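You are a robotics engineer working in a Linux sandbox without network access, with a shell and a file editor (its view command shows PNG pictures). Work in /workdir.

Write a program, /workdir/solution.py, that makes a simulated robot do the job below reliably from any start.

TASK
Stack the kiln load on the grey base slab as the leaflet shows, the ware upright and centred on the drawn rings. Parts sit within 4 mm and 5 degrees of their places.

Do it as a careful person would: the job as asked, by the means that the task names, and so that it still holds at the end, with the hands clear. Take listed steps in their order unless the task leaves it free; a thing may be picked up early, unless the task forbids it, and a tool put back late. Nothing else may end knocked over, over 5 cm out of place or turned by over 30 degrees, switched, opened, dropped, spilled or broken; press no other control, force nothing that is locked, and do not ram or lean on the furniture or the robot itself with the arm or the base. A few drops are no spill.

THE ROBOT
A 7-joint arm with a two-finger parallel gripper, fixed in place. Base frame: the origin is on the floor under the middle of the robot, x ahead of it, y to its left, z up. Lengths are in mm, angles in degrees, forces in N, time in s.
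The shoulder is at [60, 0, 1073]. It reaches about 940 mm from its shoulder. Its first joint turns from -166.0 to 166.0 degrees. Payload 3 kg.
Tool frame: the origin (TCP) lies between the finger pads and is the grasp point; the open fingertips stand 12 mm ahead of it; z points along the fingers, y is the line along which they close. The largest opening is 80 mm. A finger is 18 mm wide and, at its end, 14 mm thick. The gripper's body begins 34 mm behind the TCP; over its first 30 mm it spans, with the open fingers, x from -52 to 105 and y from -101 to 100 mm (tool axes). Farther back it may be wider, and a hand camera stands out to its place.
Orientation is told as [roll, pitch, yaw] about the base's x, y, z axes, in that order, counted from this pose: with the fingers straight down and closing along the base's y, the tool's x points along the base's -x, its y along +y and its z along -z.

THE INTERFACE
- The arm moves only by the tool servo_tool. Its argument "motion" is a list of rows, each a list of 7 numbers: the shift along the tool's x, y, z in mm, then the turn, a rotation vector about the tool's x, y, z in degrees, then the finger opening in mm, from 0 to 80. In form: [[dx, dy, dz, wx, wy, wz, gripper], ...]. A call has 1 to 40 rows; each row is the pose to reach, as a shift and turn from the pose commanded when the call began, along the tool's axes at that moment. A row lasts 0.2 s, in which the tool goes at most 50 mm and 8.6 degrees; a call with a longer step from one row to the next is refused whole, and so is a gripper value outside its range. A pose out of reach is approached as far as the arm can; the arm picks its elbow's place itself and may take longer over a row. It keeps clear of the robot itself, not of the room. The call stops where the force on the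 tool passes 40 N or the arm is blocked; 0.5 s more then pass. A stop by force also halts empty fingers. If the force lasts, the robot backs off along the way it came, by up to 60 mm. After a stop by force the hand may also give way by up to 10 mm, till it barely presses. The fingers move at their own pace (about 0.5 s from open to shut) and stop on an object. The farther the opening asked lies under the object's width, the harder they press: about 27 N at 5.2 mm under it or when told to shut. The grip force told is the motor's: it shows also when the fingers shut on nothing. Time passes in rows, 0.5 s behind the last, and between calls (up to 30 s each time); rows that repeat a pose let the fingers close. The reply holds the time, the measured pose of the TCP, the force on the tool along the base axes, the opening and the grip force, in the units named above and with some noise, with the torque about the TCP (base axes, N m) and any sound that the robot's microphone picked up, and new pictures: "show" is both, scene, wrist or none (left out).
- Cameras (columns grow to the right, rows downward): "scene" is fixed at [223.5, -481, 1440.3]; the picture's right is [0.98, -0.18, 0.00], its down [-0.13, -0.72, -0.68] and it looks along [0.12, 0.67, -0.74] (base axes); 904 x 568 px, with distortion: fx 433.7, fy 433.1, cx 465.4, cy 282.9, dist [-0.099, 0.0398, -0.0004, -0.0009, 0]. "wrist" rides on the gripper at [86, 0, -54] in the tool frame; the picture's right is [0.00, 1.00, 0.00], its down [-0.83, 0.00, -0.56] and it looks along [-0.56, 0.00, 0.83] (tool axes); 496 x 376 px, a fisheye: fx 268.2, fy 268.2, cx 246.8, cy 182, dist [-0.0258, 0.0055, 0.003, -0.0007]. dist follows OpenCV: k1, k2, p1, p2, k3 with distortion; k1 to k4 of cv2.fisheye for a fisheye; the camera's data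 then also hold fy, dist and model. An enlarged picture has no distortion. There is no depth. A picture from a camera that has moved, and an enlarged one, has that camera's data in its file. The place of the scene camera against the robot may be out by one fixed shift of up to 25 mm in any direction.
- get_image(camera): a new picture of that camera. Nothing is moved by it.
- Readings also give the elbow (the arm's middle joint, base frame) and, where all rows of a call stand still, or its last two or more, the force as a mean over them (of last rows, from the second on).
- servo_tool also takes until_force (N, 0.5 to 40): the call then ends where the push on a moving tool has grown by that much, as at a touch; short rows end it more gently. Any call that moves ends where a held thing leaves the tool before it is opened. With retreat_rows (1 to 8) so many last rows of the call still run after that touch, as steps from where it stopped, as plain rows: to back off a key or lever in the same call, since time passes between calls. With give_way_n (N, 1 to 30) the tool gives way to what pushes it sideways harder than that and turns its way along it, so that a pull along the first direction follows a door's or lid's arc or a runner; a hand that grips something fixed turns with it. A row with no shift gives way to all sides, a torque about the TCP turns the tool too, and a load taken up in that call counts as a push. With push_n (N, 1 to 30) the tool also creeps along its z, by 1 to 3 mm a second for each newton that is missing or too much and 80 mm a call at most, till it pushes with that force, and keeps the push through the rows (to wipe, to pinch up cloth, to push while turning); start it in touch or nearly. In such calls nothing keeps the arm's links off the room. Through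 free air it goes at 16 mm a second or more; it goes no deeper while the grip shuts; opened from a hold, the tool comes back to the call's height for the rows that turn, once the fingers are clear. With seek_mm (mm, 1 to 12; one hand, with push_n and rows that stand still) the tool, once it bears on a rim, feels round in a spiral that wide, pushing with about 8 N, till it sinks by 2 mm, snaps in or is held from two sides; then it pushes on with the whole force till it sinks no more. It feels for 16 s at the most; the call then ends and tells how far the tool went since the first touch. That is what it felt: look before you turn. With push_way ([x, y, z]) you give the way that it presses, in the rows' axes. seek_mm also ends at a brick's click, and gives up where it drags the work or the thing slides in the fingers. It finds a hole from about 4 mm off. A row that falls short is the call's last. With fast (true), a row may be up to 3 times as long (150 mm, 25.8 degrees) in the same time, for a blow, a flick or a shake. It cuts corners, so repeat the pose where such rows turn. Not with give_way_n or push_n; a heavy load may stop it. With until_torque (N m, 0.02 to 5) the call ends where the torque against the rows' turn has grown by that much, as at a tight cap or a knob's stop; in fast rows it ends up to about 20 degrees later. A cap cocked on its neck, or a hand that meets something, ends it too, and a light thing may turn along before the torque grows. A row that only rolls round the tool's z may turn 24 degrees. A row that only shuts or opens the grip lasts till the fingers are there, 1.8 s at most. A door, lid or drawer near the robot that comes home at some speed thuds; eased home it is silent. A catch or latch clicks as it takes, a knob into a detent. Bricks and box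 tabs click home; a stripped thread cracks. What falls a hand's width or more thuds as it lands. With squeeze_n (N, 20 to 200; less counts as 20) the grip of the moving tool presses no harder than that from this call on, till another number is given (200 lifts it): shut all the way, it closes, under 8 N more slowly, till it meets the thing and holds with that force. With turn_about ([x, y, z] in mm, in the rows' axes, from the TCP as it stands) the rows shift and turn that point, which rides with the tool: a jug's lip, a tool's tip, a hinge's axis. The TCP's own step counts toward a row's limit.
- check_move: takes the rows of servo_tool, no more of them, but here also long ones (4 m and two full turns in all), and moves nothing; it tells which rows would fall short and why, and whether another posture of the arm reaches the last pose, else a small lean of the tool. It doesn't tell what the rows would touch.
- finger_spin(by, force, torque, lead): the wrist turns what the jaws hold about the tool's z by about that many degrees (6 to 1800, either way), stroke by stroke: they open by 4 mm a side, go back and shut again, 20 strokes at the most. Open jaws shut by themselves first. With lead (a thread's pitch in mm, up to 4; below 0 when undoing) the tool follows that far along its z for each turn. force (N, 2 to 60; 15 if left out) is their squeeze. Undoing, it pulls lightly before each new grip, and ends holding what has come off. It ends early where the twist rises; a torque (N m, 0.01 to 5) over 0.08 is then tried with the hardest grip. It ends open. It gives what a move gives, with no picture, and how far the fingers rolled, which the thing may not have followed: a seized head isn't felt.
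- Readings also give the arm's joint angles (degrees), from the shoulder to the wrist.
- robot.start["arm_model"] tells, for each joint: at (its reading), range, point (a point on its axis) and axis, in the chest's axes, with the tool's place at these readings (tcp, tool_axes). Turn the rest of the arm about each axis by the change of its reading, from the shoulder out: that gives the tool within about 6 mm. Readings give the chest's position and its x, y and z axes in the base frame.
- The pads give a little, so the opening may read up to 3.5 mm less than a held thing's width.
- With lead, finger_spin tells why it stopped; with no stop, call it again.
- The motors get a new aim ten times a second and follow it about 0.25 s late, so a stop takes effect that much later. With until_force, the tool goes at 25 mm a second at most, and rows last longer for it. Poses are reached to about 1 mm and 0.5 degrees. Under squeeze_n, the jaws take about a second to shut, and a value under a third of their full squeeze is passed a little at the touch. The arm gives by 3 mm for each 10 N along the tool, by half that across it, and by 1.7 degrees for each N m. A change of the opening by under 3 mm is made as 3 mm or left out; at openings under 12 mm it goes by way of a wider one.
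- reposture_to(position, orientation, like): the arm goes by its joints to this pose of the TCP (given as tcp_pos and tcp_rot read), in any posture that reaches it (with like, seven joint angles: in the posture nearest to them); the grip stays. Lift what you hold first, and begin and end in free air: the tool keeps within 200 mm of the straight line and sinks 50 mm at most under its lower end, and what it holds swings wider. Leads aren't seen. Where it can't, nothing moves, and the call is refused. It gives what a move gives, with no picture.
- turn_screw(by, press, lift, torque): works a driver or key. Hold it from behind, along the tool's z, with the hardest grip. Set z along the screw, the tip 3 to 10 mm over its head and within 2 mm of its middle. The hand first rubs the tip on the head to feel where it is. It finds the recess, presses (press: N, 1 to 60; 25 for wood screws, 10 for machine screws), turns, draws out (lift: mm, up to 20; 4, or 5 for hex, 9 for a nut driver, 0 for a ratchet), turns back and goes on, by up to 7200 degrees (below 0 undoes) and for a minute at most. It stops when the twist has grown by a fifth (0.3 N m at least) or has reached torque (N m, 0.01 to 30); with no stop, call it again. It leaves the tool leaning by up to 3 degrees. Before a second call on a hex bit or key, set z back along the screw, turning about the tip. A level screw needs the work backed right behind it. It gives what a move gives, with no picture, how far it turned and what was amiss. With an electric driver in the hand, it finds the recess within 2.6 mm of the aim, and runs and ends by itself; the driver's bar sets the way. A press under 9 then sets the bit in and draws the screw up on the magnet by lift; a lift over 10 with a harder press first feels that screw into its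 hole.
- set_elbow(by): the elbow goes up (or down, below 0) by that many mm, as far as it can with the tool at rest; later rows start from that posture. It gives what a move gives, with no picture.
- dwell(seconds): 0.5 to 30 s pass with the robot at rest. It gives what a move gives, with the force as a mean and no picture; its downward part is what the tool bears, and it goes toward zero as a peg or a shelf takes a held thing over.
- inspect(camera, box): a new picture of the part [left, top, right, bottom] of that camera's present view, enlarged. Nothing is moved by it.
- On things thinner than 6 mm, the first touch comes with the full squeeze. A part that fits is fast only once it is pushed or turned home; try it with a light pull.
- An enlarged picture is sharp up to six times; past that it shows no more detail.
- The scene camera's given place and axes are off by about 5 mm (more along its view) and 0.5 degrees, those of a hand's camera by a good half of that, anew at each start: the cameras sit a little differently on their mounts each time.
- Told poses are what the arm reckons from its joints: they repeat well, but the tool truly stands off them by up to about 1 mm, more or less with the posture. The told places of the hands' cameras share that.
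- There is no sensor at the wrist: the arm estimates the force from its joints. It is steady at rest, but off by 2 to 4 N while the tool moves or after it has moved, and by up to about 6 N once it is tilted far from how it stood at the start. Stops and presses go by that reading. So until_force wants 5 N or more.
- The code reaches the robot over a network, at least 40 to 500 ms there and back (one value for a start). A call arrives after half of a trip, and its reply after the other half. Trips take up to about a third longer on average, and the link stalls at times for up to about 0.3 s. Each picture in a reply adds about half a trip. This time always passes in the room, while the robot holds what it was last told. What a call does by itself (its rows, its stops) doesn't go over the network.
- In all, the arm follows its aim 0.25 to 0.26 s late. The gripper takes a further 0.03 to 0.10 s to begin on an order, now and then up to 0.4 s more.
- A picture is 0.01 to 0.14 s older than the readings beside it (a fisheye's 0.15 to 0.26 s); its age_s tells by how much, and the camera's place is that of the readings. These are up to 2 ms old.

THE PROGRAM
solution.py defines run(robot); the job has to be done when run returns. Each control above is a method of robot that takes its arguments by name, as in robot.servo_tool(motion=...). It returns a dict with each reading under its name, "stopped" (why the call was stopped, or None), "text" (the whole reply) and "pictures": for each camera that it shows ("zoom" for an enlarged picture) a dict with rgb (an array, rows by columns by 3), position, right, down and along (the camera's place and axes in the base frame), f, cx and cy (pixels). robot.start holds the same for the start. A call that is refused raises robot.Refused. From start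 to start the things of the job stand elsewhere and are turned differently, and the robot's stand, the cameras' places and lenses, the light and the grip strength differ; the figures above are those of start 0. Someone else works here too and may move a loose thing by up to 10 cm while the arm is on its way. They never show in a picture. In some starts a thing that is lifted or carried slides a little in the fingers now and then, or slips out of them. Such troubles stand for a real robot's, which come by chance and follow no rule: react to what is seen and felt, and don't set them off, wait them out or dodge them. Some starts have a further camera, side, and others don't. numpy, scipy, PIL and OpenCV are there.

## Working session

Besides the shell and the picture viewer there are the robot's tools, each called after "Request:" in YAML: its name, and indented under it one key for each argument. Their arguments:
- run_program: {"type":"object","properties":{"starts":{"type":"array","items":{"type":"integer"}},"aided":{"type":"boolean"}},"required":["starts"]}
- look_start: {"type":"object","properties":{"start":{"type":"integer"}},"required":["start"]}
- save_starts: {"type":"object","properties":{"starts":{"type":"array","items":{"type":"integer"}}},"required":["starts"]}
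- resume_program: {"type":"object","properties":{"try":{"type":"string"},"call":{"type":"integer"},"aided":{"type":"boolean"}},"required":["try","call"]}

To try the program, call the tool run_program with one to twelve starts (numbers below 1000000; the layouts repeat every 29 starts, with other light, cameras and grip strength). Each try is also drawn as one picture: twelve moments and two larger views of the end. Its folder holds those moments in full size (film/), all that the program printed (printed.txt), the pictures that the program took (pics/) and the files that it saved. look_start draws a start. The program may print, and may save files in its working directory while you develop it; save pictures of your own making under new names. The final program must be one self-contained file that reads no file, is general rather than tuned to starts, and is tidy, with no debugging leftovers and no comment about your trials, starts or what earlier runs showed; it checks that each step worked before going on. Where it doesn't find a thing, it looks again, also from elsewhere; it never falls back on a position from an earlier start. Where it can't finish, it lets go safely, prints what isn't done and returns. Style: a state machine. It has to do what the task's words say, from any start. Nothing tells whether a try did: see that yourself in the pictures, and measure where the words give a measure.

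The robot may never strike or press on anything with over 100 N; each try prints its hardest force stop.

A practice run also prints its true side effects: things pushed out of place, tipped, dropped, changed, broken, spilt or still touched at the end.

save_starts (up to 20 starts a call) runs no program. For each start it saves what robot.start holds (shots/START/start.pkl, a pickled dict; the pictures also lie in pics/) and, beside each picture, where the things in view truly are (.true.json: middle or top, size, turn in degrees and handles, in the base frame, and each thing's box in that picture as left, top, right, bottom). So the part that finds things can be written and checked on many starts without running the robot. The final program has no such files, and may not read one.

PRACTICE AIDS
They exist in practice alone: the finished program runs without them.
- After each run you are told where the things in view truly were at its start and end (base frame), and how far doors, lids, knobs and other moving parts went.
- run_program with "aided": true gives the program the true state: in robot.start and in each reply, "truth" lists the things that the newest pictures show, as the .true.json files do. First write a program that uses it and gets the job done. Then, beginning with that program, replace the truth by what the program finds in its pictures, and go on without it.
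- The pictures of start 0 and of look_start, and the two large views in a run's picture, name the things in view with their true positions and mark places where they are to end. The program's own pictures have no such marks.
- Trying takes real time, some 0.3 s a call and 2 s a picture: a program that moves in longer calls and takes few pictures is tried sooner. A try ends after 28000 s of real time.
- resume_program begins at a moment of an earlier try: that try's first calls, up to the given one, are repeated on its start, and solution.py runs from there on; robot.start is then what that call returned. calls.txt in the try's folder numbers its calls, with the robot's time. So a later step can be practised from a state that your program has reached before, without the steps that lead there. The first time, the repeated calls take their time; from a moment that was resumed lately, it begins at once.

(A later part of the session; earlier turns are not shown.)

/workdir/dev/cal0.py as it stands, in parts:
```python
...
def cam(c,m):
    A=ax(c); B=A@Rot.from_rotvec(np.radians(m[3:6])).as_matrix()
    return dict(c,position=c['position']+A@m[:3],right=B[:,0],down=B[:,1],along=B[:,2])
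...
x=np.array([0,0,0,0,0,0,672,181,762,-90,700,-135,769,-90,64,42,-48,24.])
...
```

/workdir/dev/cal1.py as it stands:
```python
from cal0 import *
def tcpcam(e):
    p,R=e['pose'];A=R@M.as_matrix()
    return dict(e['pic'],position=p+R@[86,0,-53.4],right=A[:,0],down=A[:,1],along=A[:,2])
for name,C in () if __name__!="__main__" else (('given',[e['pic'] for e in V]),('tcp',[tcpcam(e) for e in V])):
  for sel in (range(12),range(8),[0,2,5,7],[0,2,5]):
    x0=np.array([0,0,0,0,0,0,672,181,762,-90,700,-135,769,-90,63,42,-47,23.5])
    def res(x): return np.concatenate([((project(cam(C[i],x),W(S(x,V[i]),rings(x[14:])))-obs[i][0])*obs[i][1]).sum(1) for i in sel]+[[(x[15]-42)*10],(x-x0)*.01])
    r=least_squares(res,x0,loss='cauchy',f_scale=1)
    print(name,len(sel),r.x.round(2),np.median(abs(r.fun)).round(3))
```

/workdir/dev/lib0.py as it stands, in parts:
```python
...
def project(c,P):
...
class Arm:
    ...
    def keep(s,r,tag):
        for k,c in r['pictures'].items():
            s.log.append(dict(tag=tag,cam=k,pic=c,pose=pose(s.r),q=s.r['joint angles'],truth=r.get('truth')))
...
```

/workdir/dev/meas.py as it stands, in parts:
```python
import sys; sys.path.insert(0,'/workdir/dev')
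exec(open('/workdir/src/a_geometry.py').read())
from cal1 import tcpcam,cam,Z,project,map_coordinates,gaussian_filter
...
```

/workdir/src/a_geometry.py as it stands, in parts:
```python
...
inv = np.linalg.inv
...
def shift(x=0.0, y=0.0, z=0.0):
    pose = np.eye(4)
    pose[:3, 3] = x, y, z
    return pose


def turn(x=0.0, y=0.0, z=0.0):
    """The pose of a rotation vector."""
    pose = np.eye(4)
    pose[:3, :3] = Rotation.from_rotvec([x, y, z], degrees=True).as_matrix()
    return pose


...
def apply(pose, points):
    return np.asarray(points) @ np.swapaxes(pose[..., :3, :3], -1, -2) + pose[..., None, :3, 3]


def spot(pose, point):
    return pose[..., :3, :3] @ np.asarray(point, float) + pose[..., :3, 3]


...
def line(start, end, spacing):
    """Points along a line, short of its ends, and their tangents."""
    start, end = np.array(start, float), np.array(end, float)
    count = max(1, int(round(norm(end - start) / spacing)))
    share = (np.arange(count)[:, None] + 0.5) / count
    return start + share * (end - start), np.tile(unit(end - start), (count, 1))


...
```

View /workdir/dev/a.jpg

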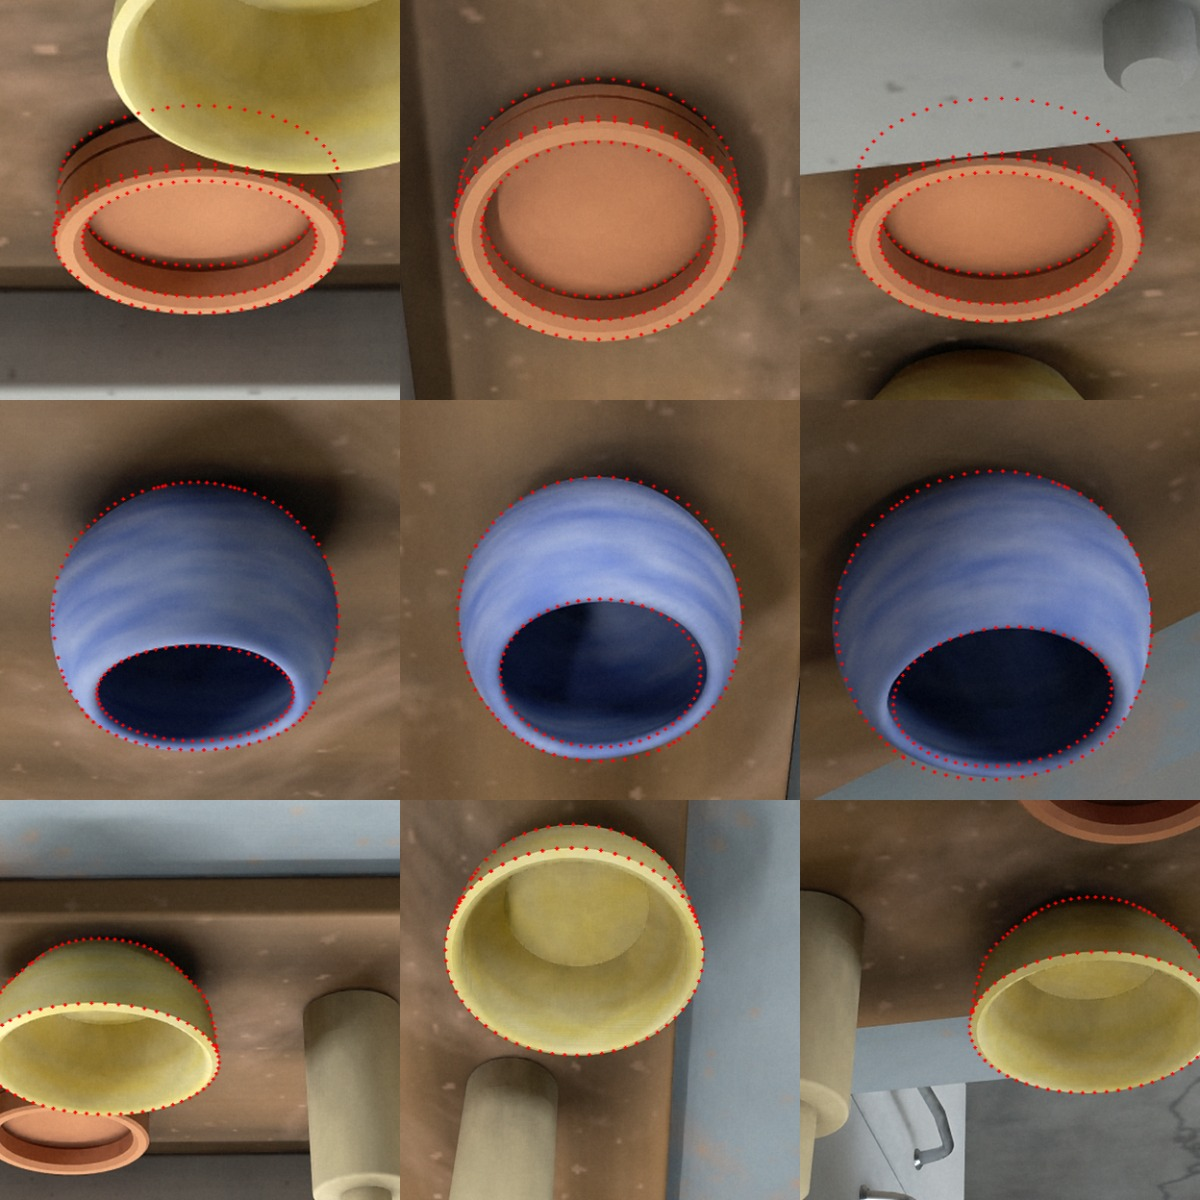

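View /workdir/dev/b.jpg

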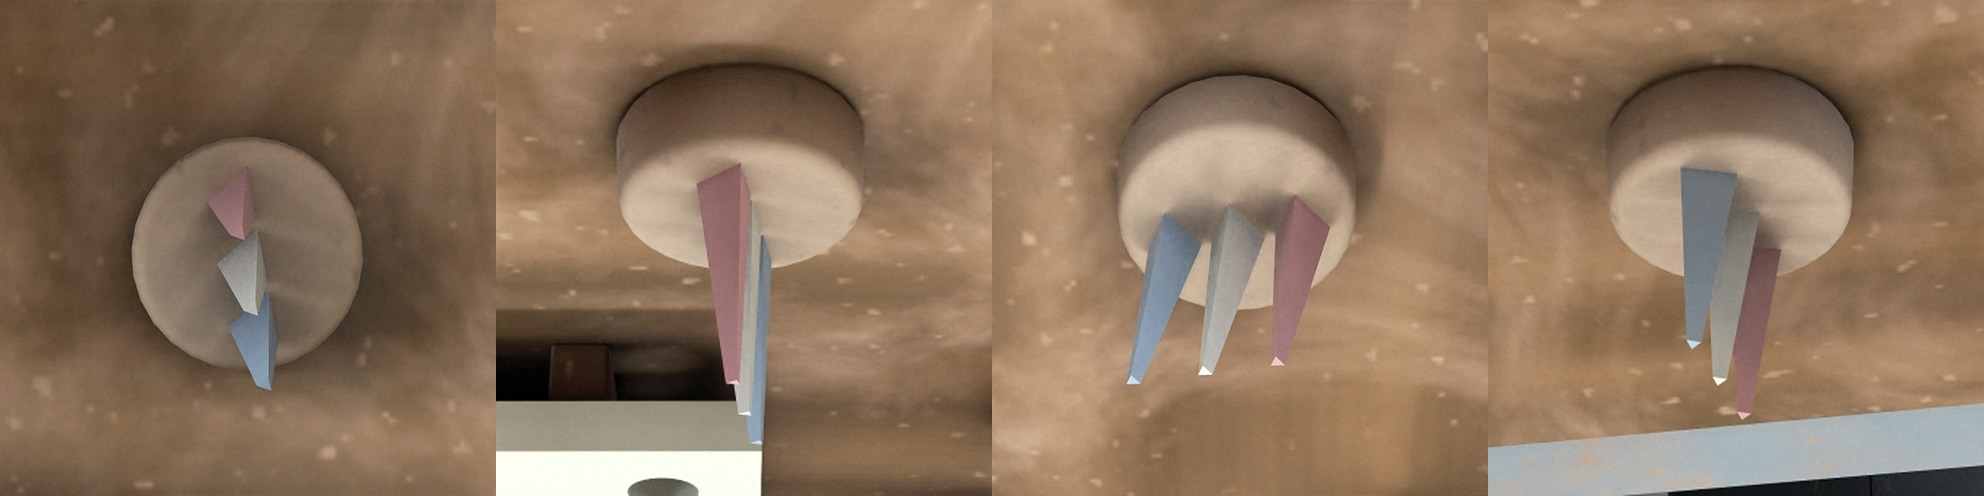

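```bash
cd /workdir/dev; cat > tri.py <<'E'
exec(open('/workdir/src/a_geometry.py').read())
from cal1 import tcpcam,cam,Z,project,L
import pickle
X=np.array([0.4,-1.28,1.09,0.03,0.04,0.13])
C=[cam(tcpcam(e),X) for e in Z if e['tag']=='cone']
def tri(obs,z=None):
    f=lambda P:np.concatenate([project(c,P)[0]-uv for c,uv in obs]+([[(P[2]-z)*10]] if z else []))
    r=least_squares(f,[556,-44,780.]); return r.x,abs(r.fun).max()
loc=lambda P:spot(inv(shift(555.9,-43.5,742.1)@turn(z=10)),P).round(1)
for n,t in dict(blue=[(757,442),(1134,380),(1693,344)],white=[(745,412),(1205,372),(1719,381)],pink=[(732,382),(1277,362),(1744,415)]).items():
    P,e=tri([(C[i+1],np.array(t[i])-[496*(i+1),0]) for i in range(3)]); print(n,loc(P),e)
for t in [(247,167),(208,202),(258,230),(218,264),(269,293),(229,326),(277,347)]: print(loc(tri([(C[0],np.array(t))],757.2)[0]))
for t in [(1166,213),(1201,243),(1230,204),(1265,233),(1295,195),(1330,225)]: print('v2',loc(tri([(C[2],np.array(t)-[992,0])],757.2)[0]))
for t in [(1680,167),(1736,173)]: print('v3',loc(tri([(C[3],np.array(t)-[1488,0])],757.2)[0]))
# plan views from scene pictures
outs=[]
import json
for st,z in ((25,742),(14,742)):
    d=pickle.load(open(f'/workdir/shots/{st}/start.pkl','rb'));c=d['pictures']['scene']
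    th=[t for t in json.load(open(f'/workdir/shots/{st}/pics/000_scene.true.json'))['things'] if 'shelf' in t['name']]
    B=shift(*((np.array(th[0]['centre'])+th[1]['centre'])/2*[1,1,0]))@turn(z=th[0]['yaw'])@shift(0,-30,z)
    U,V=np.meshgrid(np.arange(-600,500,1/.8),np.arange(400,-600,-1/.8))
    uv=project(c,apply(B,np.stack([U,V,0*U],-1).reshape(-1,3))).reshape(*U.shape,2).astype('f')
    im=cv2.remap(c['rgb'][:,:,::-1],uv[...,0],uv[...,1],1)
    for t in range(-600,500,100):
        cv2.line(im,(int((t+600)*.8),0),(int((t+600)*.8),800),(0,200,200),1); cv2.putText(im,str(t),(int((t+600)*.8)+2,12),0,.4,(0,0,255))
        cv2.line(im,(0,int((400-t)*.8)),(880,int((400-t)*.8)),(0,200,200),1); cv2.putText(im,str(t),(0,int((400-t)*.8)-2),0,.4,(0,0,255))
    outs.append(im); print(spot(inv(B),c['position']))
cv2.imwrite('a.jpg',np.hstack(outs))
def cams(st):
    d=pickle.load(open(f'/workdir/shots/{st}/start.pkl','rb'));c=d['pictures']['scene']
    th=[t for t in json.load(open(f'/workdir/shots/{st}/pics/000_scene.true.json'))['things'] if 'shelf' in t['name']]
    return c,shift(*((np.array(th[0]['centre'])+th[1]['centre'])/2*[1,1,0]))@turn(z=th[0]['yaw'])@shift(0,-30,742)
K={s:cams(s) for s in (0,3,12,25,23,8,14,22,21,7)}
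def tri2(obs):
    r=least_squares(lambda P:np.concatenate([project(K[s][0],spot(K[s][1],P))[0]-uv for s,uv in obs.items()]),[0,0,0.]); return r.x.round(),abs(r.fun).max().round(1)
print('TL',tri2({0:(658,92),3:(227,95),12:(300,124),25:(272,117),23:(360,77),8:(660,15)}))
print('TR',tri2({0:(783,190),3:(454,4),12:(508,86),25:(484,9),23:(581,52),8:(829,73)}))
print('BL',tri2({0:(582,188),3:(340,256),12:(354,294),25:(382,276),23:(394,246),14:(291,486)}))
print('BR',tri2({0:(667,299),3:(499,155),12:(542,230),25:(526,165),8:(717,206)}))
print('cab',tri2({14:(600,354),22:(570,260),7:(560,364)}))
E
python3 tri.py
```

```text
blue [15.7 -0.3 50. ] 1.7699705895253999
white [ 4.7 -0.3 50. ] 1.656597779633131
pink [-6.2 -0.5 50.1] 1.576305035550206
[-14.9   2.6  15.1]
[-10.1  -5.1  15.1]
[-3.8  2.5 15.1]
[ 0.8 -5.3 15.1]
[ 7.3  2.5 15.1]
[11.8 -5.3 15.1]
[16.9  2.3 15.1]
v2 [11.3 -4.6 15.1]
v2 [ 6.7  2.8 15.1]
v2 [ 0.3 -4.6 15.1]
v2 [-4.4  2.6 15.1]
v2 [-10.6  -4.5  15.1]
v2 [-15.5   2.8  15.1]
v3 [14.2  3.2 15.1]
v3 [ 9.7 -4.7 15.1]
[-235.53726881 -165.23218229  532.7       ]
[-285.31758621 -127.33125881  692.2       ]
TL (array([-192.,  273.,  282.]), np.float64(36.7))
TR (array([196., 270., 288.]), np.float64(25.2))
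BL (array([-226.,  163.,    5.]), np.float64(47.7))
BR (array([190., 138.,  45.]), np.float64(19.6))
cab (array([-237., -438., -229.]), np.float64(14.3))
```

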